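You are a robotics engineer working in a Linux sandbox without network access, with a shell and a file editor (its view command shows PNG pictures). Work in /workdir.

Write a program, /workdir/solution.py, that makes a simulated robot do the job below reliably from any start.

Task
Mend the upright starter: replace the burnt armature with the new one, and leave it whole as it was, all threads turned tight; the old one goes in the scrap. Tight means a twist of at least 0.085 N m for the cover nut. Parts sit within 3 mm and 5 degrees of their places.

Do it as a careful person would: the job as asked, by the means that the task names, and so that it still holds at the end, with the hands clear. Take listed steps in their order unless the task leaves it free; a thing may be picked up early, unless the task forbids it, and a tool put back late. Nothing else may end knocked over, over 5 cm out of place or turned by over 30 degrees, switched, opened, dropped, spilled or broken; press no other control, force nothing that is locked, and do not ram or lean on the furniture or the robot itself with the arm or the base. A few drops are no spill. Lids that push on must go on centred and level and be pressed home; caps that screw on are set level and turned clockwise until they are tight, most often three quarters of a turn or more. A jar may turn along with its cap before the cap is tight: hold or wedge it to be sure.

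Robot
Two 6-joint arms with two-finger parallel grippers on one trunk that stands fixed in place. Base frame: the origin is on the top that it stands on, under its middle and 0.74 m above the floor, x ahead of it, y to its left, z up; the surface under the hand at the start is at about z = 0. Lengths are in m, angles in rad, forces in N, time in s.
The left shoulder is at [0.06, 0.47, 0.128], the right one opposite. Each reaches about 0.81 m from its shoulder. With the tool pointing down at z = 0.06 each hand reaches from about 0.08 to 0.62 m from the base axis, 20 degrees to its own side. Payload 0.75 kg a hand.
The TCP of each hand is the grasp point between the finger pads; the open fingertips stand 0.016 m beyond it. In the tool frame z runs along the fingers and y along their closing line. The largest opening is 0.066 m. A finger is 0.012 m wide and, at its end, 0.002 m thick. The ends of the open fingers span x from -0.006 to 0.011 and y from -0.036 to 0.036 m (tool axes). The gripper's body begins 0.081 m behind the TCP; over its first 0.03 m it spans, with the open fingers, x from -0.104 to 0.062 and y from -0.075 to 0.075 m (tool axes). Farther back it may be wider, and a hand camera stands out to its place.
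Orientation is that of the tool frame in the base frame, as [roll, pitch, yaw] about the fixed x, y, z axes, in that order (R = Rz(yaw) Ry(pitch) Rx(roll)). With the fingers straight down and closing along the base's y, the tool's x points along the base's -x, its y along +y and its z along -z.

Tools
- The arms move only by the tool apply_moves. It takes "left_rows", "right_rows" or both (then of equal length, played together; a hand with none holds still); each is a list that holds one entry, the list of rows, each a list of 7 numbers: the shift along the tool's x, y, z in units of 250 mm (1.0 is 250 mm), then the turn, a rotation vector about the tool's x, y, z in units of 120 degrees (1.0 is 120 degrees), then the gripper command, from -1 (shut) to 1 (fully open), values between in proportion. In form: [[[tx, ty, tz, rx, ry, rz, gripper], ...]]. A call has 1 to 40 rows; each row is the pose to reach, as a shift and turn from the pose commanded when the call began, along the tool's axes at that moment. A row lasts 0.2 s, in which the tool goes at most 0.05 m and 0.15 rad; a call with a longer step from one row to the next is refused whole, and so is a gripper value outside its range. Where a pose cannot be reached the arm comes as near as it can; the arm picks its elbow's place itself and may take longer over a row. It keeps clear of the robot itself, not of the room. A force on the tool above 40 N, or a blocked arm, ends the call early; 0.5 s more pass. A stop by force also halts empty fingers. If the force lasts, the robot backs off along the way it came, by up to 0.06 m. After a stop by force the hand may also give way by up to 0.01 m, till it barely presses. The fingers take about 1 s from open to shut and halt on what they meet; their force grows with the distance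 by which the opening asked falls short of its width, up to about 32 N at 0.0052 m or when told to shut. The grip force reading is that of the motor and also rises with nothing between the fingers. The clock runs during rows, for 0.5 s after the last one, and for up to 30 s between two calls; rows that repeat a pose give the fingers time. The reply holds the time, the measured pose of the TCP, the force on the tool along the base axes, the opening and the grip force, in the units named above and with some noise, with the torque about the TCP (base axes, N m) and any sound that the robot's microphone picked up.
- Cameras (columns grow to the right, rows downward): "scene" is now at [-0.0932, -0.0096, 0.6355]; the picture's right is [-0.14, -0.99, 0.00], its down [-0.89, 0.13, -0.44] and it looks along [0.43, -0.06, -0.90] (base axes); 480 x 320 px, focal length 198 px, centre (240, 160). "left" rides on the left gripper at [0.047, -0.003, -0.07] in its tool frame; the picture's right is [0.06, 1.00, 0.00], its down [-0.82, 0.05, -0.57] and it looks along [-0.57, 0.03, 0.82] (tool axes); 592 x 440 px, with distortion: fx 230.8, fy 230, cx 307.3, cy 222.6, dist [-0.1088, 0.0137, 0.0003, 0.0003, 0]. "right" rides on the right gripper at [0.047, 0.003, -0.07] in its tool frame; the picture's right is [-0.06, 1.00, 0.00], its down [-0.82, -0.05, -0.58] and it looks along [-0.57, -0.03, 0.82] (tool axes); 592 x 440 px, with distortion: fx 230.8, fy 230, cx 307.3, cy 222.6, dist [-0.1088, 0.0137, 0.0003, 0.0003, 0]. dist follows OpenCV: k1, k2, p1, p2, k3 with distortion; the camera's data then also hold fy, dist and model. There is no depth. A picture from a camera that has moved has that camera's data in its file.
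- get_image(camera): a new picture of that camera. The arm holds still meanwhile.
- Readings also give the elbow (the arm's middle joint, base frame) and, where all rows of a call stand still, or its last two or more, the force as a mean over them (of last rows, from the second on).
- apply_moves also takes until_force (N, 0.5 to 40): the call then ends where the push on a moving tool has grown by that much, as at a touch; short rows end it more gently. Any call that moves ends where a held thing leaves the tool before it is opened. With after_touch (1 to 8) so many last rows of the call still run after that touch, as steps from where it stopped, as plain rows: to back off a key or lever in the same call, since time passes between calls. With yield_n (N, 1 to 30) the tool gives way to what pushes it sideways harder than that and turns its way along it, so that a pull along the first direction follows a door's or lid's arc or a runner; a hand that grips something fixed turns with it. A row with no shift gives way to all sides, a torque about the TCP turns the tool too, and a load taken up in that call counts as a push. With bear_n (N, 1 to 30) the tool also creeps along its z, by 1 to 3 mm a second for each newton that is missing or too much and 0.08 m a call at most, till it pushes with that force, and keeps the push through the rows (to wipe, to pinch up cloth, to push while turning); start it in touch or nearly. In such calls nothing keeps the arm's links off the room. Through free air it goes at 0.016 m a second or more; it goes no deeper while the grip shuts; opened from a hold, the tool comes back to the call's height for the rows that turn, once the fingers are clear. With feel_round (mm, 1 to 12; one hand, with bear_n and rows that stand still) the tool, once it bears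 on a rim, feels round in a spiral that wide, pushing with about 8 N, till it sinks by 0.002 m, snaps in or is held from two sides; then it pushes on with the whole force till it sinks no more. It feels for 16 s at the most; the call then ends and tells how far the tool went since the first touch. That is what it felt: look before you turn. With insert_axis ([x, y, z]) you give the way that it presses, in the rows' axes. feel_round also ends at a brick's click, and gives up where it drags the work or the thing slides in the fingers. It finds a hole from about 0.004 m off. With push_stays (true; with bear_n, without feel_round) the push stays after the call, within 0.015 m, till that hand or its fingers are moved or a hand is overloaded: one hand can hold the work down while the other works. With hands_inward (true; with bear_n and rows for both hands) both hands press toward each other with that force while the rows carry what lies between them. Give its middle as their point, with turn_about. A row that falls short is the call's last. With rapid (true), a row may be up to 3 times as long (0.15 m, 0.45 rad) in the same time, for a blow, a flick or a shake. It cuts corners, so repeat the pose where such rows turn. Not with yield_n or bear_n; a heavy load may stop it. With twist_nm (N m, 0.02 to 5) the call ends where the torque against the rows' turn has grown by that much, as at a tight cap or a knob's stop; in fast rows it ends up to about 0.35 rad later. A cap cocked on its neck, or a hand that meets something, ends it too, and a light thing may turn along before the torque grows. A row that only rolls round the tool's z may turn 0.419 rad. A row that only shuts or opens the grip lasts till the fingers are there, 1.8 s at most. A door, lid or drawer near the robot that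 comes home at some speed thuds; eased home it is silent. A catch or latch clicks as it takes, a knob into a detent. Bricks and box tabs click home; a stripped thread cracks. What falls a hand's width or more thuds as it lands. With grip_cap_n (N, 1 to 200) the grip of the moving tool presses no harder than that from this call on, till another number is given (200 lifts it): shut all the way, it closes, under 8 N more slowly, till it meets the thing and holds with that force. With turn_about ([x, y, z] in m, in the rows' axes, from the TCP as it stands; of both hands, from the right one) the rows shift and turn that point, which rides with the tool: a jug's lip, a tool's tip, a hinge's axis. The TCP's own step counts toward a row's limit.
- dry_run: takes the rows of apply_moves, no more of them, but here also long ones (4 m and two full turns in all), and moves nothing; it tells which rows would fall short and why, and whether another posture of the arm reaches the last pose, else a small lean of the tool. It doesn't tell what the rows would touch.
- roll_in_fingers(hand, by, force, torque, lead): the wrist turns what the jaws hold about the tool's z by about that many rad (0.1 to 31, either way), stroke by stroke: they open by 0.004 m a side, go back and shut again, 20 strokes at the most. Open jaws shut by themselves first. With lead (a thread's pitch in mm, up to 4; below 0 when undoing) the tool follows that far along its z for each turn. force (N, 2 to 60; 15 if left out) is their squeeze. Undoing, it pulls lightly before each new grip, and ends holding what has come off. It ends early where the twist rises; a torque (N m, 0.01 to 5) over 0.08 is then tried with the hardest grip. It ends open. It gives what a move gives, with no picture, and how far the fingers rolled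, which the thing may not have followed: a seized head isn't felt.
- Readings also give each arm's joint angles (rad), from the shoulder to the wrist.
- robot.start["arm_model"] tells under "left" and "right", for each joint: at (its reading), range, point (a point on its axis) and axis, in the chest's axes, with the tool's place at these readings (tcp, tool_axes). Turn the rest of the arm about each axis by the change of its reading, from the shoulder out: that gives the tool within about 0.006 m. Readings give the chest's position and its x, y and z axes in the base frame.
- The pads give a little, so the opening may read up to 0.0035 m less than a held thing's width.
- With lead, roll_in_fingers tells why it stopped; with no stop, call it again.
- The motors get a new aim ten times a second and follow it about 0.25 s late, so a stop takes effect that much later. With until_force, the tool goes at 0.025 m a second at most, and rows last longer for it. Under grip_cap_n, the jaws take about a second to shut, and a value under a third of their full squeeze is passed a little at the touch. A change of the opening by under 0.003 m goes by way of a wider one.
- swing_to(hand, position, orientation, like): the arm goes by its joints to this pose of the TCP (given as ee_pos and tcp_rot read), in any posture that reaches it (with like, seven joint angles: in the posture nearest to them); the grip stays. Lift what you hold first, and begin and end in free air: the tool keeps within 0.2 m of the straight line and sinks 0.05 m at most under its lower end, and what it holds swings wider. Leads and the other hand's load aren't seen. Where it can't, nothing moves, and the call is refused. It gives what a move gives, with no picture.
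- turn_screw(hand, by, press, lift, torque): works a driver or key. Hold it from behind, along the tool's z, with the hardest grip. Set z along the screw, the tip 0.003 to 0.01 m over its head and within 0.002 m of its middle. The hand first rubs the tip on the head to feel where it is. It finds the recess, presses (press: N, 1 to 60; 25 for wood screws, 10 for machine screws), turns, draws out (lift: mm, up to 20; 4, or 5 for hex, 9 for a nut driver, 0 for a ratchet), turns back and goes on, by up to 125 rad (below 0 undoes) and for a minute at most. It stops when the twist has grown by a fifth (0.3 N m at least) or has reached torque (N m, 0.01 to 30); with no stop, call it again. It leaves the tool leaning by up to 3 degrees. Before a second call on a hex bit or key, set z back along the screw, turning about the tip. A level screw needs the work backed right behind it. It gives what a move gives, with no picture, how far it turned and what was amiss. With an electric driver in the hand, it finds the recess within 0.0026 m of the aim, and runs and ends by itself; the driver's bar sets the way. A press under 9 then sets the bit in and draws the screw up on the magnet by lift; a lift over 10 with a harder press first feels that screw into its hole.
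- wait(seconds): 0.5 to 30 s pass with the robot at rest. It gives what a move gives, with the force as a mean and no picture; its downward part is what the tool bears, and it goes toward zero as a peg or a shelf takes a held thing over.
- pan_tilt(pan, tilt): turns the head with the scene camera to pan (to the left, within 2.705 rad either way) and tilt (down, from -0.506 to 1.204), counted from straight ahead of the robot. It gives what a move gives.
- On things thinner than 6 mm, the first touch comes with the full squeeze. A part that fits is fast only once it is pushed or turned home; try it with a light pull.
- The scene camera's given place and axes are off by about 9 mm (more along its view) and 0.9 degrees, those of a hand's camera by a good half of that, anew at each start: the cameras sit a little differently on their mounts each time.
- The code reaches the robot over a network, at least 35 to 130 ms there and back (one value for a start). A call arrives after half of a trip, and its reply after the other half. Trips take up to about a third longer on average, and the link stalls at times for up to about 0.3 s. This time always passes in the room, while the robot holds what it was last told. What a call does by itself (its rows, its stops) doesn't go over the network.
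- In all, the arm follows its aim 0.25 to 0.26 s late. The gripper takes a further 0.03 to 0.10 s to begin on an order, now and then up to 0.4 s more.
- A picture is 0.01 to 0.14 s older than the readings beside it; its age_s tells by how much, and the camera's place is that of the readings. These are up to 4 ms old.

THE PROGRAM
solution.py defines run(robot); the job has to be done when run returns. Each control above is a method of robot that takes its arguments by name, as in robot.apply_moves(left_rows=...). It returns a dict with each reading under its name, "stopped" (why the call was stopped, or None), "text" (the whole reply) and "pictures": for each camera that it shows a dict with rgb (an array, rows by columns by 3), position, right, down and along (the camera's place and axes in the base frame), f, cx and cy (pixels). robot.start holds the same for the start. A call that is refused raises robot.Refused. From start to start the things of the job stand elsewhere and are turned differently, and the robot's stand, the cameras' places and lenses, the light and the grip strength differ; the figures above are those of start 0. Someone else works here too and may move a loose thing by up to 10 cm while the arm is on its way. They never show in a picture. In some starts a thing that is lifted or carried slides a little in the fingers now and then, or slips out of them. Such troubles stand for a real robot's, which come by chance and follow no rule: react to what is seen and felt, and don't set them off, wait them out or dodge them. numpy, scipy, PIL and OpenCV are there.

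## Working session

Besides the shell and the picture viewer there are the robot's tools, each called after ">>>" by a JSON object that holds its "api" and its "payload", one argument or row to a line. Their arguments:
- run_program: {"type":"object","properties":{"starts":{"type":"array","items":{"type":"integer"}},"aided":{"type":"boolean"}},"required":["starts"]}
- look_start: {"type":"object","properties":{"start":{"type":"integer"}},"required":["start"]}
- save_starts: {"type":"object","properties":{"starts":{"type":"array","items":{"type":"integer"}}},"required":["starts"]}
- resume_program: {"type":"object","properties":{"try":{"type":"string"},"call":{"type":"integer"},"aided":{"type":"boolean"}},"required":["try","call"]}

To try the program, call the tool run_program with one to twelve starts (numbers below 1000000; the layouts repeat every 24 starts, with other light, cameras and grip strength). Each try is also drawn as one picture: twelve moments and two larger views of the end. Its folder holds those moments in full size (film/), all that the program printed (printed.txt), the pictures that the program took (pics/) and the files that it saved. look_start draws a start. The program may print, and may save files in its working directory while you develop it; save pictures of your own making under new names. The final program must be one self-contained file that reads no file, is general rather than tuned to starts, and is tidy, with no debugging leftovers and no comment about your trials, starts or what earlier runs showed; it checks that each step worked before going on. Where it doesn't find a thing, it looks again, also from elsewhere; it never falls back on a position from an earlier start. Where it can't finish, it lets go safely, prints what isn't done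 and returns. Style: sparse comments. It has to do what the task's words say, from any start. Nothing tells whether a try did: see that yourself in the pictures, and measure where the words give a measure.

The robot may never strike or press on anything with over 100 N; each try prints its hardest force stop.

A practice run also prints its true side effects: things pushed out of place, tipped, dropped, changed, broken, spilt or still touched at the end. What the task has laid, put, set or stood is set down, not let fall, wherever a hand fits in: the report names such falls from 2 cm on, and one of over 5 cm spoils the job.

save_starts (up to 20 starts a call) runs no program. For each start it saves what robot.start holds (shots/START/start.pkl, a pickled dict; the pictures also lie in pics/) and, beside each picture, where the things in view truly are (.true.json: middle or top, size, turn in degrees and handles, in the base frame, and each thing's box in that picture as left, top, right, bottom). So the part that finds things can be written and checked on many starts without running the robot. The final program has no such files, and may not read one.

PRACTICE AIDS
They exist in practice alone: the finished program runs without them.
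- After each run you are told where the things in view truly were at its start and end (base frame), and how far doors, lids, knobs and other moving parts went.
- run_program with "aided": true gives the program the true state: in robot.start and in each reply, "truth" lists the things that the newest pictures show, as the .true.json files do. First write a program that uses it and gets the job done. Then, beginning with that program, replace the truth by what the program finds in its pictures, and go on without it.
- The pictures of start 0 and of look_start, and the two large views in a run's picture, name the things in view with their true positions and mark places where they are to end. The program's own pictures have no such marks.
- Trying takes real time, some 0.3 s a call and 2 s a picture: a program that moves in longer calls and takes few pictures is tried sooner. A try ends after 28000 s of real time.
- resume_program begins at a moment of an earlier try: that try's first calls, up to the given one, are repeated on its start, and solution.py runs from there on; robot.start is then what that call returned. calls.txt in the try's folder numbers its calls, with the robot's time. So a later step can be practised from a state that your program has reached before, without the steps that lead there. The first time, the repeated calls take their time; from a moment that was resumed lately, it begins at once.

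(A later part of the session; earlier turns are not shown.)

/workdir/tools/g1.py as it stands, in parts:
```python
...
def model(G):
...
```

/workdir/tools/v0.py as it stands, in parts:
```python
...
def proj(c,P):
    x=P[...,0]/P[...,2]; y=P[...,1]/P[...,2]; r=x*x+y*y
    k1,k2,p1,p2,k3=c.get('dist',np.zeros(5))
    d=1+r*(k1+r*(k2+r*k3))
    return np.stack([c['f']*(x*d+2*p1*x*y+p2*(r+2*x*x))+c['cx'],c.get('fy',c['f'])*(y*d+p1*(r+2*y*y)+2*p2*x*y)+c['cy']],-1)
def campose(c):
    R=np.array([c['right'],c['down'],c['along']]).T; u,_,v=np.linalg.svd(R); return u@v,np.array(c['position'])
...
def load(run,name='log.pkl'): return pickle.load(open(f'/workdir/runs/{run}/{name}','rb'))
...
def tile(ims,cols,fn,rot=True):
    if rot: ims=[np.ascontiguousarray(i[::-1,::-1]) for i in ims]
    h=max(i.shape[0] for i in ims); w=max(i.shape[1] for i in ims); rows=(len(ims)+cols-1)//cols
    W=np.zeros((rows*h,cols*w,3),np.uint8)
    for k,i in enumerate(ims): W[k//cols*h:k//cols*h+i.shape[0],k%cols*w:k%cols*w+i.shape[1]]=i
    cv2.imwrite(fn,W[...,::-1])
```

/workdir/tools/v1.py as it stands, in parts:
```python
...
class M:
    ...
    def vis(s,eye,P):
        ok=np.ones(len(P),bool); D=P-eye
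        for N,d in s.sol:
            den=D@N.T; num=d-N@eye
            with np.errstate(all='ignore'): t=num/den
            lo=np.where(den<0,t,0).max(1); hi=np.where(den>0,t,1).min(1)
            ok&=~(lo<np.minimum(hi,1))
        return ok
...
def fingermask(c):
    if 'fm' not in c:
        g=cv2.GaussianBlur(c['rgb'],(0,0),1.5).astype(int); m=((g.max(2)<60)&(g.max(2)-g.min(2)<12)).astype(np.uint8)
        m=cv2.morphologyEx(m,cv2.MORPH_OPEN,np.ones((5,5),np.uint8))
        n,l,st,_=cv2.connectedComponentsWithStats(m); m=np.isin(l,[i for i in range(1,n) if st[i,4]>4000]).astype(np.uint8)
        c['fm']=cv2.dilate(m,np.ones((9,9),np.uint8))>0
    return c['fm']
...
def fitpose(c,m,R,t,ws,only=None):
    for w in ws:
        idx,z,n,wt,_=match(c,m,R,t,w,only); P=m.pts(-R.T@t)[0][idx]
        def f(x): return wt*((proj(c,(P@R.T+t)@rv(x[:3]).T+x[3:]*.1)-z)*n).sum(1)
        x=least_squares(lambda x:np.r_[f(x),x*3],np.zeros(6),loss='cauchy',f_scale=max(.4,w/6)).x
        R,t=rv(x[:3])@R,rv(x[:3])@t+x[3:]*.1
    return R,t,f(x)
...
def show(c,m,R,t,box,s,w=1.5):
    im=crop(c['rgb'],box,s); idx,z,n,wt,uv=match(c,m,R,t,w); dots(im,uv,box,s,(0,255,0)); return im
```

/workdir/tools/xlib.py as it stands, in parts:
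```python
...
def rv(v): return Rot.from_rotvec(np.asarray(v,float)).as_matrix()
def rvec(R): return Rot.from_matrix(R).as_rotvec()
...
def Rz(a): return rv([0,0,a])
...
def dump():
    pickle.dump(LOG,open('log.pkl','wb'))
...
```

>>> {"api": "run_program", "payload": {
  "starts": [1,3,6,19],
  "aided": true
}}

```text
start 1: the program ran to its end; ended at 163 s after 84 calls; force stops 0; side effects: none; picture: runs/005_start1/film.png
truly, at the start (base frame, m): starter housing middle [0.34, -0.01, 0.079], turned -75.0 degrees; starter can middle [0.34, -0.01, 0.086], turned -75.0 degrees; new armature middle [0.137, -0.053, 0.018], turned 46.0 degrees; brush plate middle [0.34, -0.01, 0.118], turned -75.0 degrees; starter end cover middle [0.34, -0.01, 0.134], turned -75.0 degrees; cover nut middle [0.331, 0.024, 0.152], turned -75.0 degrees; cover nut middle [0.349, -0.044, 0.152], turned -75.0 degrees; scrap top [0.246, -0.384, 0.004], turned -78.0 degrees; steel plate middle [0.413, 0.525, 0.021], turned -78.0 degrees; pressure plate middle [0.413, 0.385, 0.032], turned -80.0 degrees; ribbed plate rest middle [0.343, 0.455, 0.01], turned -90.0 degrees; armature block middle [0.22, -0.192, 0.02], turned -107.0 degrees; steel plate middle [0.273, 0.525, 0.021], turned -83.0 degrees; steel plate middle [0.273, 0.385, 0.021], turned -94.0 degrees; scrap tray middle [0.246, -0.384, 0.018], turned -78.0 degrees; spring and bolt board middle [0.432, 0.71, 0.013], turned -90.0 degrees
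truly, at the end (base frame, m): starter housing middle [0.34, -0.01, 0.079], turned -75.0 degrees; starter can middle [0.34, -0.01, 0.086], turned -75.0 degrees; new armature middle [0.137, -0.053, 0.018], turned 46.0 degrees; brush plate middle [0.34, -0.01, 0.118], turned -75.0 degrees; starter end cover middle [0.34, -0.01, 0.134], turned -75.0 degrees; cover nut middle [0.331, 0.024, 0.152], turned -75.0 degrees; cover nut middle [0.349, -0.044, 0.152], turned -75.0 degrees; scrap top [0.246, -0.384, 0.004], turned -78.0 degrees; steel plate middle [0.273, 0.385, 0.021], turned -94.0 degrees; pressure plate middle [0.413, 0.385, 0.032], turned -80.0 degrees; steel plate middle [0.273, 0.525, 0.021], turned -83.0 degrees; ribbed plate rest middle [0.343, 0.455, 0.01], turned -90.0 degrees; steel plate middle [0.413, 0.525, 0.021], turned -78.0 degrees; scrap tray middle [0.246, -0.384, 0.018], turned -78.0 degrees; clutch basket middle [0.278, 0.71, 0.048], turned -90.0 degrees; armature block middle [0.22, -0.192, 0.02], turned -107.0 degrees
before left t 70.1 p [0.3379 0.0243 0.2241] dp [ 1.7055  1.414  -5.6839] dR [ 1.16 -0.62 -0.3 ] F [1.2 0.2 1.5] T [ 0.07  0.09 -0.05] op 0.066 ff 0.1 q [0.991 0.464 0.    0.941 0.059 1.525 2.8  ]
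swing left t 71.0 p [0.3341 0.0237 0.229 ] dp [ -2.0945   0.814  -10.7839] dR [ 1.16  0.6  -0.23] F [-8.4 12.1 -7.5] T [-0.04 -0.14 -0.11] op 0.066 ff 0.0 q [0.991 0.469 0.    0.915 0.077 1.555 2.803]
t: 71.0
left_ee_pos: [0.3341, 0.0237, 0.229]
left_tcp_rot: [3.136, -0.214, -1.333]
left_ft_force: [-8.4, 12.1, -7.5]
left_torque: [-0.04, -0.14, -0.11
park left t 80.8 p [0.3253 0.4423 0.3661] dp [ 2.8341 -1.3656 -4.4369] dR [ 0.14  1.   -0.14] F [ 5.9 -1.7  6.9] T [0.03 0.07 0.11] op 0.066 ff 0.1 q [ 0.105 -0.286  0.     1.401  0.     1.902  0.   ]
before right t 151.5 p [0.2389 0.0268 0.2215] dp [ 2.0787  0.3173 -2.7525] dR [-0.79 -0.09  0.15] F [ 1.7  3.  -0.4] T [0.1  0.   0.04] op 0.0656 ff 0.2 q [1.21  0.757 0.    0.417 0.042 1.958 2.014]
swing right t 152.5 p [0.2381 0.0272 0.224 ] dp [  1.2787   0.7173 -10.2525] dR [-0.91  0.27  0.23] F [1.9 2.4 2.3] T [-0.13 -0.01  0.07] op 0.0656 ff 0.0 q [1.211 0.792 0.    0.339 0.049 2.004 2.016]
t: 152.5
left_ee_pos: [0.3234, 0.4436, 0.3662]
left_tcp_rot: [-3.14, 0.124, 3.039]
left_ft_force: [0.5, -0.5, -1.0]
left_torque: [-0.02, -0.02, 0.04]

park right t 162.7 p [ 0.3246 -0.4419  0.3657] dp [ 2.1341  1.7656 -4.8369] dR [-0.02  1.13 -0.01] F [5.7 1.7 5.3] T [ 0.01  0.12 -0.07] op 0.0656 ff 0.0 q [ 0.105 -0.286  0.     1.403  0.002  1.904  0.007]

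start 3: the program ran to its end; ended at 178 s after 84 calls; force stops 0; side effects: none; picture: runs/005_start3/film.png
truly, at the start (base frame, m): starter housing middle [0.334, 0.027, 0.079], turned -90.0 degrees; starter can middle [0.334, 0.027, 0.086], turned -90.0 degrees; new armature middle [0.124, -0.129, 0.018], turned 168.0 degrees; brush plate middle [0.334, 0.027, 0.118], turned -90.0 degrees; starter end cover middle [0.334, 0.027, 0.134], turned -90.0 degrees; cover nut middle [0.333, 0.062, 0.152], turned -90.0 degrees; cover nut middle [0.334, -0.008, 0.152], turned -90.0 degrees; scrap top [0.207, -0.302, 0.004], turned -110.0 degrees; armature block middle [0.34, -0.139, 0.02], turned -90.0 degrees; scrap tray middle [0.207, -0.302, 0.018], turned -110.0 degrees; starter leaflet middle [0.592, -0.116, 0.133], turned -102.0 degrees; steel plate middle [0.273, 0.385, 0.021], turned -94.0 degrees; pressure plate middle [0.413, 0.385, 0.032], turned -80.0 degrees
truly, at the end (base frame, m): starter housing middle [0.334, 0.027, 0.079], turned -90.0 degrees; starter can middle [0.334, 0.027, 0.086], turned -90.0 degrees; new armature middle [0.124, -0.129, 0.018], turned 168.0 degrees; brush plate middle [0.334, 0.027, 0.118], turned -90.0 degrees; starter end cover middle [0.334, 0.027, 0.134], turned -90.0 degrees; cover nut middle [0.333, 0.062, 0.152], turned -90.0 degrees; cover nut middle [0.334, -0.008, 0.152], turned -90.0 degrees; scrap top [0.207, -0.302, 0.004], turned -110.0 degrees; steel plate middle [0.273, 0.385, 0.021], turned -94.0 degrees; pressure plate middle [0.413, 0.385, 0.032], turned -80.0 degrees; steel plate middle [0.273, 0.525, 0.021], turned -83.0 degrees; ribbed plate rest middle [0.343, 0.455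, 0.01], turned -90.0 degrees; steel plate middle [0.413, 0.525, 0.021], turned -78.0 degrees; scrap tray middle [0.207, -0.302, 0.018], turned -110.0 degrees; clutch basket middle [0.278, 0.71, 0.048], turned -90.0 degrees
before left t 86.3 p [0.3382 0.0248 0.2311] dp [2.0055 1.914  1.3161] dR [-0.18  0.05  0.11] F [-0.1  0.3  0.8] T [ 0.1  -0.01 -0.06] op 0.0661 ff 0.1 q [0.981 0.454 0.    0.937 0.082 1.524 2.8  ]
swing left t 87.3 p [0.3381 0.0256 0.2302] dp [ 1.9055  2.714  -9.5839] dR [0.95 0.73 0.19] F [-6.7 11.2 -5.6] T [-0.05 -0.07 -0.12] op 0.0661 ff 0.1 q [0.981 0.473 0.    0.908 0.08  1.56  2.803]
t: 87.3
left_ee_pos: [0.3381, 0.0256, 0.2302]
left_tcp_rot: [3.133, -0.217, -1.325]
left_ft_force: [-6.7, 11.2, -5.6]
left_torque: [-0.05, -0.07, -0.1
park left t 97.1 p [0.3257 0.4423 0.3662] dp [ 3.2341 -1.3656 -4.3369] dR [-0.01  0.84 -0.16] F [ 5.2 -1.4  5.1] T [-0.08 -0.05  0.1 ] op 0.0661 ff 0.0 q [ 0.103 -0.288  0.     1.403  0.002  1.899  0.002]
before right t 166.2 p [0.3062 0.0535 0.2437] dp [  1.4064   2.3109 -10.5694] dR [-1.01  0.37  0.02] F [ 8.7 12.2  3.8] T [-0.08  0.12  0.04] op 0.0661 ff 0.0 q [0.953 0.723 0.    0.522 0.539 1.637 2.096]
swing right t 167.2 p [0.3046 0.052  0.2527] dp [ -0.1936   0.8109 -11.5694] dR [-1.3   0.64  0.22] F [ -9.3 -13.1  -6.8] T [ 0.03 -0.12  0.03] op 0.0661 ff 0.1 q [0.953 0.75  0.    0.436 0.546 1.695 2.128]
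t: 167.2
left_ee_pos: [0.3237, 0.4441, 0.3661]
left_tcp_rot: [-3.141, 0.127, 3.042]
left_ft_force: [0.9, -0.5, 0.7]
left_torque: [-0.03, 0.0, 0.03]
le
park right t 177.6 p [ 0.3257 -0.4415  0.3663] dp [ 3.2341  2.1656 -4.2369] dR [0.09 1.14 0.12] F [5.1 2.5 6.9] T [ 0.06 -0.07 -0.06] op 0.0661 ff 0.1 q [ 0.105 -0.283  0.     1.4    0.003  1.902  0.003]

start 6: the program ran to its end; ended at 159 s after 81 calls; force stops 0; side effects: none; picture: runs/005_start6/film.png
truly, at the start (base frame, m): starter housing middle [0.348, 0.058, 0.079], turned -113.0 degrees; starter can middle [0.348, 0.058, 0.086], turned -113.0 degrees; new armature middle [0.436, -0.093, 0.018], turned 154.0 degrees; brush plate middle [0.348, 0.058, 0.118], turned -113.0 degrees; starter end cover middle [0.348, 0.058, 0.134], turned -113.0 degrees; cover nut middle [0.362, 0.09, 0.152], turned -113.0 degrees; cover nut middle [0.334, 0.026, 0.152], turned -113.0 degrees; scrap top [0.274, -0.356, 0.004], turned -120.0 degrees; armature block middle [0.238, -0.171, 0.02], turned -81.0 degrees; starter leaflet middle [0.56, -0.133, 0.133], turned -87.0 degrees; scrap tray middle [0.274, -0.356, 0.018], turned -120.0 degrees; steel plate middle [0.273, 0.385, 0.021], turned -94.0 degrees; pressure plate middle [0.413, 0.385, 0.032], turned -80.0 degrees
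truly, at the end (base frame, m): starter housing middle [0.348, 0.058, 0.079], turned -113.0 degrees; starter can middle [0.348, 0.058, 0.086], turned -113.0 degrees; new armature middle [0.436, -0.093, 0.018], turned 154.0 degrees; brush plate middle [0.348, 0.058, 0.118], turned -113.0 degrees; starter end cover middle [0.348, 0.058, 0.134], turned -113.0 degrees; cover nut middle [0.362, 0.09, 0.152], turned -113.0 degrees; cover nut middle [0.334, 0.026, 0.152], turned -113.0 degrees; scrap top [0.274, -0.356, 0.004], turned -120.0 degrees; steel plate middle [0.273, 0.385, 0.021], turned -94.0 degrees; pressure plate middle [0.413, 0.385, 0.032], turned -80.0 degrees; steel plate middle [0.273, 0.525, 0.021], turned -83.0 degrees; ribbed plate rest middle [0.343, 0.455, 0.01], turned -90.0 degrees; steel plate middle [0.413, 0.525, 0.021], turned -78.0 degrees; scrap tray middle [0.274, -0.356, 0.018], turned -120.0 degrees; clutch basket middle [0.278, 0.71, 0.048], turned -90.0 degrees
before left t 80.0 p [0.3373 0.0253 0.2295] dp [ 1.1055  2.414  -0.2839] dR [-0.04 -0.03  0.02] F [-3.1  6.3 -2.4] T [-0.07  0.   -0.09] op 0.0655 ff 0.1 q [0.983 0.45  0.    0.948 0.08  1.52  2.798]
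swing left t 80.9 p [0.3376 0.0251 0.2292] dp [  1.4055   2.214  -10.5839] dR [1.17 0.78 0.02] F [-6.7 12.6 -4.8] T [-0.11  0.   -0.11] op 0.0655 ff 0.1 q [0.983 0.476 0.    0.904 0.08  1.564 2.801]
t: 80.9
left_ee_pos: [0.3376, 0.0251, 0.2292]
left_tcp_rot: [3.133, -0.213, -1.328]
left_ft_force: [-6.7, 12.6, -4.8]
left_torque: [-0.11, 0.0, -0.11]
park left t 90.6 p [0.3264 0.4432 0.3653] dp [ 3.9341 -0.4656 -5.2369] dR [0.02 1.13 0.18] F [ 6.1 -1.7  6. ] T [-0.05  0.09  0.06] op 0.0655 ff 0.0 q [ 0.099 -0.283  0.     1.403  0.002  1.901  0.003]
before right t 147.9 p [0.3758 0.0013 0.2202] dp [-0.9547  0.8562 -9.3388] dR [-0.75  0.19  0.2 ] F [4.  6.9 0.7] T [ 0.06 -0.02 -0.1 ] op 0.0658 ff 0.1 q [0.953 0.356 0.    1.216 0.093 1.004 2.962]
swing right t 148.7 p [ 0.3734 -0.0006  0.2256] dp [ -3.3547  -1.0438 -13.9388] dR [-1.37  1.    0.49] F [-7.3 -8.8 -5.3] T [ 0.08 -0.03 -0.02] op 0.0658 ff 0.1 q [0.953 0.356 0.    1.192 0.098 1.045 2.964]
t: 148.7
left_ee_pos: [0.3247, 0.444, 0.3653]
left_tcp_rot: [3.142, 0.124, 3.042]
left_ft_force: [0.8, -0.2, 0.6]
left_torque: [-0.03, 0.01, 0.06]
lef
park right t 158.9 p [ 0.3226 -0.4421  0.3668] dp [ 0.1341  1.5656 -3.7369] dR [-0.08  1.12 -0.13] F [5.8 1.2 7.3] T [ 0.08  0.13 -0.08] op 0.0658 ff 0.0 q [ 0.108 -0.291  0.     1.403 -0.002  1.908  0.009]

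start 19: the program ran to its end; ended at 153 s after 81 calls; force stops 0; side effects: none; picture: runs/005_start19/film.png
truly, at the start (base frame, m): starter housing middle [0.159, 0.103, 0.079], turned -118.0 degrees; starter can middle [0.159, 0.103, 0.086], turned -118.0 degrees; new armature middle [0.191, -0.07, 0.018], turned 173.0 degrees; brush plate middle [0.159, 0.103, 0.118], turned -118.0 degrees; starter end cover middle [0.159, 0.103, 0.134], turned -118.0 degrees; cover nut middle [0.175, 0.134, 0.152], turned -118.0 degrees; cover nut middle [0.142, 0.072, 0.152], turned -118.0 degrees; scrap top [0.262, -0.358, 0.004], turned -84.0 degrees; armature block middle [0.298, -0.149, 0.02], turned -88.0 degrees; starter leaflet middle [0.496, -0.076, 0.133], turned -103.0 degrees; scrap tray middle [0.262, -0.358, 0.018], turned -84.0 degrees; steel plate middle [0.273, 0.385, 0.021], turned -94.0 degrees; pressure plate middle [0.413, 0.385, 0.032], turned -80.0 degrees
truly, at the end (base frame, m): starter housing middle [0.159, 0.103, 0.079], turned -118.0 degrees; starter can middle [0.159, 0.103, 0.086], turned -118.0 degrees; new armature middle [0.191, -0.07, 0.018], turned 173.0 degrees; brush plate middle [0.159, 0.103, 0.118], turned -118.0 degrees; starter end cover middle [0.159, 0.103, 0.134], turned -118.0 degrees; cover nut middle [0.175, 0.134, 0.152], turned -118.0 degrees; cover nut middle [0.142, 0.072, 0.152], turned -118.0 degrees; scrap top [0.262, -0.358, 0.004], turned -84.0 degrees; steel plate middle [0.273, 0.385, 0.021], turned -94.0 degrees; pressure plate middle [0.413, 0.385, 0.032], turned -80.0 degrees; steel plate middle [0.273, 0.525, 0.021], turned -83.0 degrees; ribbed plate rest middle [0.343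, 0.455, 0.01], turned -90.0 degrees; steel plate middle [0.413, 0.525, 0.021], turned -78.0 degrees; scrap tray middle [0.262, -0.358, 0.018], turned -84.0 degrees; clutch basket middle [0.278, 0.71, 0.048], turned -90.0 degrees
before left t 72.9 p [0.1758 0.0302 0.244 ] dp [1.5747 0.009  0.5555] dR [-0.09 -0.27 -0.12] F [0.7 3.  0.5] T [-0.11  0.03 -0.04] op 0.0655 ff 0.1 q [1.278 0.375 0.    1.002 0.086 1.789 1.285]
swing left t 73.7 p [0.1754 0.0308 0.245 ] dp [ 1.1747  0.609  -8.4445] dR [ 1.29  0.13 -0.25] F [-3.3 12.7 -5.8] T [-0.09  0.   -0.08] op 0.0655 ff 0.1 q [1.278 0.393 0.    0.972 0.086 1.826 1.286]
t: 73.7
left_ee_pos: [0.1754, 0.0308, 0.245]
left_tcp_rot: [3.119, -0.093, 3.133]
left_ft_force: [-3.3, 12.7, -5.8]
left_torque: [-0.09, 0.0, -0.08]
l
park left t 80.3 p [0.3256 0.4407 0.366 ] dp [ 3.1341 -2.9656 -4.5369] dR [0.08 1.12 0.02] F [ 6.1 -2.2  5.1] T [-0.05 -0.07  0.07] op 0.0655 ff 0.2 q [ 0.11  -0.283  0.     1.4   -0.002  1.904  0.01 ]
before right t 143.1 p [ 0.2173 -0.0377  0.2636] dp [-0.4823  0.3183 -3.6145] dR [-0.36 -0.2   0.2 ] F [3.7 7.8 3.4] T [-0.08  0.05  0.09] op 0.0655 ff 0.0 q [1.162 0.04  0.    1.478 0.152 1.168 2.8  ]
swing right t 144.0 p [ 0.2154 -0.04    0.2664] dp [ -2.3823  -1.9817 -10.8145] dR [-1.39  0.47  0.44] F [-3.8 -8.5 -5.4] T [ 0.1  -0.12  0.07] op 0.0655 ff 0.0 q [1.162 0.045 0.    1.457 0.154 1.204 2.801]
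t: 144.0
left_ee_pos: [0.3238, 0.443, 0.3661]
left_tcp_rot: [3.14, 0.12, 3.044]
left_ft_force: [-0.5, -1.2, 0.1]
left_torque: [0.0, -0.01, 0.07]
left_
park right t 153.3 p [ 0.3248 -0.4417  0.3619] dp [ 2.3341  1.9656 -8.6369] dR [-0.09  1.81 -0.13] F [-0.4  0.7 -3.8] T [-0.02 -0.08 -0.12] op 0.0655 ff 0.1 q [ 0.105 -0.284  0.     1.414  0.002  1.902  0.007]
```

```bash
cd /workdir; ls runs; cat runs/005*/printed.txt
```

```text
003_start0
004_start0
005_start1
005_start19
005_start3
005_start6
before left t 70.1 p [0.3379 0.0243 0.2241] dp [ 1.7055  1.414  -5.6839] dR [ 1.16 -0.62 -0.3 ] F [1.2 0.2 1.5] T [ 0.07  0.09 -0.05] op 0.066 ff 0.1 q [0.991 0.464 0.    0.941 0.059 1.525 2.8  ]
swing left t 71.0 p [0.3341 0.0237 0.229 ] dp [ -2.0945   0.814  -10.7839] dR [ 1.16  0.6  -0.23] F [-8.4 12.1 -7.5] T [-0.04 -0.14 -0.11] op 0.066 ff 0.0 q [0.991 0.469 0.    0.915 0.077 1.555 2.803]
t: 71.0
left_ee_pos: [0.3341, 0.0237, 0.229]
left_tcp_rot: [3.136, -0.214, -1.333]
left_ft_force: [-8.4, 12.1, -7.5]
left_torque: [-0.04, -0.14, -0.11
park left t 80.8 p [0.3253 0.4423 0.3661] dp [ 2.8341 -1.3656 -4.4369] dR [ 0.14  1.   -0.14] F [ 5.9 -1.7  6.9] T [0.03 0.07 0.11] op 0.066 ff 0.1 q [ 0.105 -0.286  0.     1.401  0.     1.902  0.   ]
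before right t 151.5 p [0.2389 0.0268 0.2215] dp [ 2.0787  0.3173 -2.7525] dR [-0.79 -0.09  0.15] F [ 1.7  3.  -0.4] T [0.1  0.   0.04] op 0.0656 ff 0.2 q [1.21  0.757 0.    0.417 0.042 1.958 2.014]
swing right t 152.5 p [0.2381 0.0272 0.224 ] dp [  1.2787   0.7173 -10.2525] dR [-0.91  0.27  0.23] F [1.9 2.4 2.3] T [-0.13 -0.01  0.07] op 0.0656 ff 0.0 q [1.211 0.792 0.    0.339 0.049 2.004 2.016]
t: 152.5
left_ee_pos: [0.3234, 0.4436, 0.3662]
left_tcp_rot: [-3.14, 0.124, 3.039]
left_ft_force: [0.5, -0.5, -1.0]
left_torque: [-0.02, -0.02, 0.04]

park right t 162.7 p [ 0.3246 -0.4419  0.3657] dp [ 2.1341  1.7656 -4.8369] dR [-0.02  1.13 -0.01] F [5.7 1.7 5.3] T [ 0.01  0.12 -0.07] op 0.0656 ff 0.0 q [ 0.105 -0.286  0.     1.403  0.002  1.904  0.007]
before left t 72.9 p [0.1758 0.0302 0.244 ] dp [1.5747 0.009  0.5555] dR [-0.09 -0.27 -0.12] F [0.7 3.  0.5] T [-0.11  0.03 -0.04] op 0.0655 ff 0.1 q [1.278 0.375 0.    1.002 0.086 1.789 1.285]
swing left t 73.7 p [0.1754 0.0308 0.245 ] dp [ 1.1747  0.609  -8.4445] dR [ 1.29  0.13 -0.25] F [-3.3 12.7 -5.8] T [-0.09  0.   -0.08] op 0.0655 ff 0.1 q [1.278 0.393 0.    0.972 0.086 1.826 1.286]
t: 73.7
left_ee_pos: [0.1754, 0.0308, 0.245]
left_tcp_rot: [3.119, -0.093, 3.133]
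left_ft_force: [-3.3, 12.7, -5.8]
left_torque: [-0.09, 0.0, -0.08]
l
park left t 80.3 p [0.3256 0.4407 0.366 ] dp [ 3.1341 -2.9656 -4.5369] dR [0.08 1.12 0.02] F [ 6.1 -2.2  5.1] T [-0.05 -0.07  0.07] op 0.0655 ff 0.2 q [ 0.11  -0.283  0.     1.4   -0.002  1.904  0.01 ]
before right t 143.1 p [ 0.2173 -0.0377  0.2636] dp [-0.4823  0.3183 -3.6145] dR [-0.36 -0.2   0.2 ] F [3.7 7.8 3.4] T [-0.08  0.05  0.09] op 0.0655 ff 0.0 q [1.162 0.04  0.    1.478 0.152 1.168 2.8  ]
swing right t 144.0 p [ 0.2154 -0.04    0.2664] dp [ -2.3823  -1.9817 -10.8145] dR [-1.39  0.47  0.44] F [-3.8 -8.5 -5.4] T [ 0.1  -0.12  0.07] op 0.0655 ff 0.0 q [1.162 0.045 0.    1.457 0.154 1.204 2.801]
t: 144.0
left_ee_pos: [0.3238, 0.443, 0.3661]
left_tcp_rot: [3.14, 0.12, 3.044]
left_ft_force: [-0.5, -1.2, 0.1]
left_torque: [0.0, -0.01, 0.07]
left_
park right t 153.3 p [ 0.3248 -0.4417  0.3619] dp [ 2.3341  1.9656 -8.6369] dR [-0.09  1.81 -0.13] F [-0.4  0.7 -3.8] T [-0.02 -0.08 -0.12] op 0.0655 ff 0.1 q [ 0.105 -0.284  0.     1.414  0.002  1.902  0.007]
before left t 86.3 p [0.3382 0.0248 0.2311] dp [2.0055 1.914  1.3161] dR [-0.18  0.05  0.11] F [-0.1  0.3  0.8] T [ 0.1  -0.01 -0.06] op 0.0661 ff 0.1 q [0.981 0.454 0.    0.937 0.082 1.524 2.8  ]
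swing left t 87.3 p [0.3381 0.0256 0.2302] dp [ 1.9055  2.714  -9.5839] dR [0.95 0.73 0.19] F [-6.7 11.2 -5.6] T [-0.05 -0.07 -0.12] op 0.0661 ff 0.1 q [0.981 0.473 0.    0.908 0.08  1.56  2.803]
t: 87.3
left_ee_pos: [0.3381, 0.0256, 0.2302]
left_tcp_rot: [3.133, -0.217, -1.325]
left_ft_force: [-6.7, 11.2, -5.6]
left_torque: [-0.05, -0.07, -0.1
park left t 97.1 p [0.3257 0.4423 0.3662] dp [ 3.2341 -1.3656 -4.3369] dR [-0.01  0.84 -0.16] F [ 5.2 -1.4  5.1] T [-0.08 -0.05  0.1 ] op 0.0661 ff 0.0 q [ 0.103 -0.288  0.     1.403  0.002  1.899  0.002]
before right t 166.2 p [0.3062 0.0535 0.2437] dp [  1.4064   2.3109 -10.5694] dR [-1.01  0.37  0.02] F [ 8.7 12.2  3.8] T [-0.08  0.12  0.04] op 0.0661 ff 0.0 q [0.953 0.723 0.    0.522 0.539 1.637 2.096]
swing right t 167.2 p [0.3046 0.052  0.2527] dp [ -0.1936   0.8109 -11.5694] dR [-1.3   0.64  0.22] F [ -9.3 -13.1  -6.8] T [ 0.03 -0.12  0.03] op 0.0661 ff 0.1 q [0.953 0.75  0.    0.436 0.546 1.695 2.128]
t: 167.2
left_ee_pos: [0.3237, 0.4441, 0.3661]
left_tcp_rot: [-3.141, 0.127, 3.042]
left_ft_force: [0.9, -0.5, 0.7]
left_torque: [-0.03, 0.0, 0.03]
le
park right t 177.6 p [ 0.3257 -0.4415  0.3663] dp [ 3.2341  2.1656 -4.2369] dR [0.09 1.14 0.12] F [5.1 2.5 6.9] T [ 0.06 -0.07 -0.06] op 0.0661 ff 0.1 q [ 0.105 -0.283  0.     1.4    0.003  1.902  0.003]
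before left t 80.0 p [0.3373 0.0253 0.2295] dp [ 1.1055  2.414  -0.2839] dR [-0.04 -0.03  0.02] F [-3.1  6.3 -2.4] T [-0.07  0.   -0.09] op 0.0655 ff 0.1 q [0.983 0.45  0.    0.948 0.08  1.52  2.798]
swing left t 80.9 p [0.3376 0.0251 0.2292] dp [  1.4055   2.214  -10.5839] dR [1.17 0.78 0.02] F [-6.7 12.6 -4.8] T [-0.11  0.   -0.11] op 0.0655 ff 0.1 q [0.983 0.476 0.    0.904 0.08  1.564 2.801]
t: 80.9
left_ee_pos: [0.3376, 0.0251, 0.2292]
left_tcp_rot: [3.133, -0.213, -1.328]
left_ft_force: [-6.7, 12.6, -4.8]
left_torque: [-0.11, 0.0, -0.11]
park left t 90.6 p [0.3264 0.4432 0.3653] dp [ 3.9341 -0.4656 -5.2369] dR [0.02 1.13 0.18] F [ 6.1 -1.7  6. ] T [-0.05  0.09  0.06] op 0.0655 ff 0.0 q [ 0.099 -0.283  0.     1.403  0.002  1.901  0.003]
before right t 147.9 p [0.3758 0.0013 0.2202] dp [-0.9547  0.8562 -9.3388] dR [-0.75  0.19  0.2 ] F [4.  6.9 0.7] T [ 0.06 -0.02 -0.1 ] op 0.0658 ff 0.1 q [0.953 0.356 0.    1.216 0.093 1.004 2.962]
swing right t 148.7 p [ 0.3734 -0.0006  0.2256] dp [ -3.3547  -1.0438 -13.9388] dR [-1.37  1.    0.49] F [-7.3 -8.8 -5.3] T [ 0.08 -0.03 -0.02] op 0.0658 ff 0.1 q [0.953 0.356 0.    1.192 0.098 1.045 2.964]
t: 148.7
left_ee_pos: [0.3247, 0.444, 0.3653]
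left_tcp_rot: [3.142, 0.124, 3.042]
left_ft_force: [0.8, -0.2, 0.6]
left_torque: [-0.03, 0.01, 0.06]
lef
park right t 158.9 p [ 0.3226 -0.4421  0.3668] dp [ 0.1341  1.5656 -3.7369] dR [-0.08  1.12 -0.13] F [5.8 1.2 7.3] T [ 0.08  0.13 -0.08] op 0.0658 ff 0.0 q [ 0.108 -0.291  0.     1.403 -0.002  1.908  0.009]
```

```bash
cd /workdir/tools; cat > c1.py <<'E'
from g1 import *
G,_=pickle.load(open('/workdir/tmp/g2.pkl','rb')); G.update(pz=10.5,poy=52,fy=50)
m=model(G)
RM={'left':rv(np.radians([-28.11,-26.52,83.64]))}
def blue(c):
    f=cv2.GaussianBlur(c['rgb'],(0,0),1).astype(np.float32)+8
    return np.log(f[...,2]/f[...,0])
def region(c,R,t,sa=0.05,sp=0.01):
    f=cv2.GaussianBlur(c['rgb'],(0,0),1).astype(np.float32)+8
    bl=np.clip((np.log(f[...,2]/f[...,0])-0.1)*5,-1,1); ye=np.clip((np.log(f[...,1]/f[...,2])-0.62)*5,-1,1)
    fm=fingermask(c); bl[fm]=0; ye[fm]=0
    eye=-R.T@t; g=np.stack(np.meshgrid(np.arange(-.1,.1001,.007),np.arange(-.084,.0841,.007)),-1).reshape(-1,2)
    P=np.c_[g,np.full(len(g),.0106)]; ins=(abs(g[:,0])<.075)&(abs(g[:,1])<.058); v=m.vis(eye,P); w1=np.where(ins&v,1.,-1.)
    g=np.stack(np.meshgrid(np.arange(-.05,.0501,.0025),np.arange(-.012,.0121,.0025)),-1).reshape(-1,2)
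    Q=np.c_[g,np.full(len(g),.156)]; w2=np.where(np.hypot(abs(g[:,0])-.035,g[:,1])<.0065,2.,-.4)
    rng=np.random.default_rng(0); mu=np.zeros(6); C=np.diag([sa]*3+[sp]*3)**2; S=np.array([sa]*3+[sp]*3)
    for s in (8,6,4,3,2,2,1.5,1,1,1):
        B=cv2.GaussianBlur(bl,(0,0),s); Y=cv2.GaussianBlur(ye,(0,0),s); X=rng.multivariate_normal(mu,C,400); Rs=Rot.from_rotvec(X[:,:3]).as_matrix(); sc=-2*((X/S)**2).sum(1)
        for PP,w,I in ((P,w1,B),(Q,w2,Y)):
            uv=proj(c,np.einsum('nij,pj->npi',Rs,PP@R.T+t)+X[:,None,3:]).astype(np.float32)
            sc+=cv2.remap(I,uv[...,0],uv[...,1],cv2.INTER_LINEAR,borderValue=0)@w
        E=X[np.argsort(-sc)[:40]]; mu=E.mean(0); C=np.cov(E.T)*1.5+.1*C
    return rv(mu[:3])@R,rv(mu[:3])@t+mu[3:]
if __name__=='__main__':
  for run in sys.argv[1:]:
    L=load(run); T={t['name']:t for t in L[0][1]}; h=T['starter can']; Rs=Rz(np.radians(h['yaw'])); ts=np.array(h['centre'])*[1,1,0]; out=[]; ims=[]
    for tag,o,r,side,cmd in L[1:]:
        if tag!='cal': continue
        c=o['pictures'][side]; Rc,tc=campose(c); R=Rc.T@Rs; t=Rc.T@(ts-tc)
        R,t=region(c,R,t); R,t,e=fitpose(c,m,R,t,(6,4,3,2,1.5)); Rt=Rs@R.T; tt=ts-Rt@t
        print(side[0],np.median(abs(e)).round(2),len(e),np.degrees(rvec(Rt@Rc.T)).round(1),((tt-tc)*1000).round(0))
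        out.append((side,{k:v for k,v in c.items() if k in('position','right','down','along')},r,cmd,R,t,np.median(abs(e)),len(e))); ims.append(show(c,m,R,t,(100,0,500,330),.68))
    pickle.dump((h,out),open(f'/workdir/tmp/cal_{run}.pkl','wb')); tile(ims,7,f'/workdir/tmp/cal_{run}.png')
E
(python3 c1.py 005_start1 005_start3 > ../tmp/o1.txt & python3 c1.py 005_start6 005_start19 > ../tmp/o2.txt; wait); paste ../tmp/o1.txt ../tmp/o2.txt
```

```text
l 0.23 563 [-1.5  0.5  0.9] [-3.  1.  3.]	l 0.32 383 [ 4.5  0.3 -1. ] [13. -3.  2.]
l 0.25 497 [-1.6  0.6  1.1] [-3.  1.  4.]	l 0.3 577 [ 3.   1.6 -2.3] [14. -1. -0.]
l 0.19 417 [-1.8  0.5  0.7] [-3. -1.  4.]	l 0.3 528 [ 2.8  0.7 -3.5] [ 7. 15. -0.]
l 0.23 490 [-1.9  0.5  0.9] [-3.  0.  4.]	l 0.3 579 [ 2.8  2.4 -2.2] [ 8. 11.  9.]
l 0.23 487 [-1.8  0.3  1. ] [-3. -0.  3.]	l 0.32 329 [ 3.7  1.2 -2.2] [-3. 16.  5.]
l 0.2 468 [-1.4 -0.4  1.2] [-2. -2.  3.]	l 0.29 593 [ 3.3  1.8 -2.8] [ 2. 14.  7.]
l 0.22 577 [-0.6 -0.5  1.4] [-1. -2.  3.]	l 0.26 430 [ 3.9  0.7 -2.9] [ 6. 16.  5.]
l 0.24 557 [-0.9 -0.4  1.4] [-1. -2.  3.]	l 0.28 629 [ 4.3  0.4 -2.4] [ 2. 16.  1.]
l 0.24 562 [-0.5 -0.3  1.5] [-1. -3.  4.]	l 0.25 558 [ 4.4  0.4 -2.3] [ 2. 14.  1.]
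l 0.26 581 [-0.7  0.   1.5] [-1. -2.  5.]	l 0.24 616 [ 4.8  0.1 -1.4] [ 0. 14. -2.]
l 0.24 576 [-1.   0.3  1.2] [-1. -0.  5.]	l 0.27 484 [ 3.2  1.7 -2.4] [-3. -2. -2.]
l 0.2 554 [-0.8  0.8  0.9] [-2.  1.  2.]	l 0.25 377 [ 2.6  0.3 -3.7] [-0. -6.  1.]
l 0.19 478 [-1.   0.5  1.2] [-2.  1.  3.]	l 0.25 369 [ 3.2  0.7 -3. ] [ 3. -6. -1.]
l 0.1 379 [-1.   0.5  1.2] [-2.  0.  4.]	l 0.24 469 [ 3.3  0.8 -2.9] [ 4. -6. -2.]
r 0.32 578 [-0.3 -2.2  0.5] [-4. -4. -9.]	r 0.33 553 [-2.9 -2.8  5.2] [ 1.  8. -0.]
r 0.27 476 [-0.7 -2.   0.1] [-7. -4. -6.]	r 0.34 557 [-3.  -3.2  5.3] [ 3.  7. -1.]
r 0.34 564 [-0.9 -2.2  0.7] [-7.  2. -8.]	r 0.3 536 [-2.8 -2.3  5.3] [ 3.  9. -1.]
r 0.25 572 [-1.9 -1.2  0.8] [-4. 11. -1.]	r 0.27 512 [-2.4 -1.9  4.7] [ 1.  9. -3.]
r 0.33 549 [-1.6 -1.3  0.8] [-5. 10. -5.]	r 0.33 542 [-2.8 -2.6  5.6] [ 4.  7. -2.]
r 0.31 557 [-1.5 -1.4  0.6] [-5. 10. -6.]	r 0.27 566 [-2.5 -3.5  5.1] [ 3.  8. -2.]
r 0.44 419 [-5.6 -2.   0.4] [-7. 27.  7.]	r 0.28 599 [-1.5 -1.2  4.5] [ 2.  7. -5.]
r 0.29 541 [-1.6 -1.   0.8] [-1. 12. -4.]	r 0.3 582 [-1.6 -2.   4.5] [ 2.  7. -5.]
r 0.34 597 [-1.3 -1.1  0.5] [-1. 11. -9.]	r 0.31 569 [-1.3 -2.1  4.3] [ 3.  5. -4.]
r 0.3 582 [-0.7 -0.7  0.8] [ 6.  8. -4.]	r 0.26 438 [-1.8 -2.1  4.8] [ 5.  4. -1.]
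r 0.28 587 [-0.8 -0.8  0.5] [ 4. 10. -5.]	r 0.29 560 [-0.  -2.   4.4] [ 2.  2. -6.]
r 0.28 621 [-0.6 -0.6  0.8] [ 8.  7. -3.]	r 0.3 465 [ 0.2 -4.5  3.1] [ -5.   4. -12.]
r 0.32 443 [-0.3 -1.2  0.1] [  3.   1. -13.]	r 0.26 431 [-1.1 -4.2  3.9] [-5.  2. -6.]
r 0.34 583 [ 0.1 -1.2 -0. ] [ 5. -1. -9.]	r 0.23 433 [-2.4 -5.   4.1] [-5.  6. -7.]
l 0.2 501 [ 0.6 -0.8 -4.7] [-7.  3. -4.]	l 0.25 479 [-1.8 -2.   0. ] [-4. -3. -5.]
l 0.24 507 [ 0.6 -0.5 -5.4] [-8.  2. -3.]	l 0.27 673 [-1.  -3.2  0.7] [-8. -5. -4.]
l 0.21 460 [ 0.9 -0.4 -4.9] [-8.  2. -6.]	l 0.28 533 [ 1.6 -2.5  1.8] [-7. -8. -5.]
l 0.26 322 [ 0.4 -0.3 -5.5] [  1. -15.   4.]	l 0.27 577 [-0.7 -2.8  1.2] [ -2. -10.  -6.]
l 0.25 610 [-1.8  1.4 -5.5] [ 7. -6.  1.]	l 0.2 445 [-0.8 -3.3  1.5] [ -5. -10.  -8.]
l 0.26 631 [-0.9  0.6 -5.9] [ 9. -3.  3.]	l 0.27 553 [-0.6 -3.8  0.7] [ -2.  -8. -10.]
l 0.23 644 [-0.9  1.1 -5.7] [ 9. -2.  4.]	l 0.29 586 [-0.5 -3.6  1. ] [ -0.  -8. -11.]
l 0.21 388 [-4.4  0.9 -5.2] [ 8.  3. -4.]	l 0.22 454 [-0.3 -3.5  0.9] [ -0.  -8. -10.]
l 0.2 613 [ 0.4  0.7 -5.5] [ 9. -1.  5.]	l 0.21 403 [-0.5 -3.1  0.7] [ 1. -9. -8.]
l 0.2 670 [-2.7  1.8 -5.7] [9. 3. 3.]	l 0.27 661 [-1.5 -2.6  0.6] [  2. -10.  -8.]
l 0.11 387 [-2.3  0.6 -6.1] [ 1. 11.  2.]	l 0.23 646 [-0.6 -3.2  0.8] [  2.  -7. -12.]
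l 0.2 488 [-2.1 -2.8 -4. ] [-2.  9. -2.]	l 0.21 448 [ 0.  -3.2  0.9] [  2.  -5. -11.]
l 0.12 396 [-2.  -1.2 -5.1] [-4.  9. -0.]	l 0.28 595 [ 2.4 -2.7  1.2] [ -2.  -4. -15.]
l 0.13 390 [-2.  -0.7 -5.3] [-5.  9.  0.]	l 0.25 564 [-0.6 -2.8  1.4] [  1.  -5. -10.]
r 0.21 425 [-0.6  0.  -2.5] [ 0. -5.  1.]	r 0.23 538 [ 0.7  1.  -3.3] [-2.  3.  1.]
r 0.24 556 [-1.1  1.4 -1.4] [1. 3. 5.]	r 0.26 608 [ 0.6  0.6 -3.5] [-2.  3.  3.]
r 0.29 598 [-1.6  0.7 -2.2] [1. 4. 6.]	r 0.29 547 [ 1.3  0.4 -2.7] [-2.  3. -0.]
r 0.23 551 [-1.1  0.2 -2.4] [-1.  3.  4.]	r 0.25 536 [ 0.7  1.3 -3.3] [1. 1. 4.]
r 0.24 570 [-1.  -0.1 -2.4] [-1.  3.  4.]	r 0.23 466 [ 0.4  1.7 -3.3] [-0.  2.  2.]
r 0.27 518 [-1.2  0.8 -1.9] [3. 4. 6.]	r 0.28 586 [ 1.2  0.6 -2.8] [-0.  2.  0.]
r 0.21 517 [-1.2  0.9 -1.9] [2. 4. 5.]	r 0.26 467 [ 1.1  1.6 -3.2] [ 1. -0.  3.]
r 0.25 574 [-0.9 -0.7 -2.7] [1. 5. 3.]	r 0.27 551 [ 1.1  1.8 -2.9] [-1.  2.  2.]
r 0.3 354 [-0.1  0.2 -2.1] [7. 2. 4.]	r 0.25 486 [ 1.2  0.9 -3.2] [-3.  1. -1.]
r 0.24 637 [-0.2  0.1 -2.6] [5. 3. 5.]	r 0.24 430 [ 0.2  1.2 -2.8] [-2. -2.  2.]
r 0.24 502 [ 0.5 -0.1 -2.2] [6. 1. 5.]	r 0.26 591 [ 1.1  1.8 -3.3] [-5. -1.  4.]
r 0.22 402 [-1.6  0.3 -2.2] [ 6. -2. -1.]	r 0.27 569 [ 1.2  2.  -3.3] [-5. -0.  5.]
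r 0.27 404 [-0.7 -0.5 -2.8] [ 6. -3.  1.]	r 0.2 487 [ 1.3  2.1 -3.2] [-4. -1.  4.]
r 0.21 424 [-1.8  0.6 -2.1] [ 5. -3. -3.]	r 0.24 597 [ 2.2  2.1 -2.8] [-5.  1.  4.]
```

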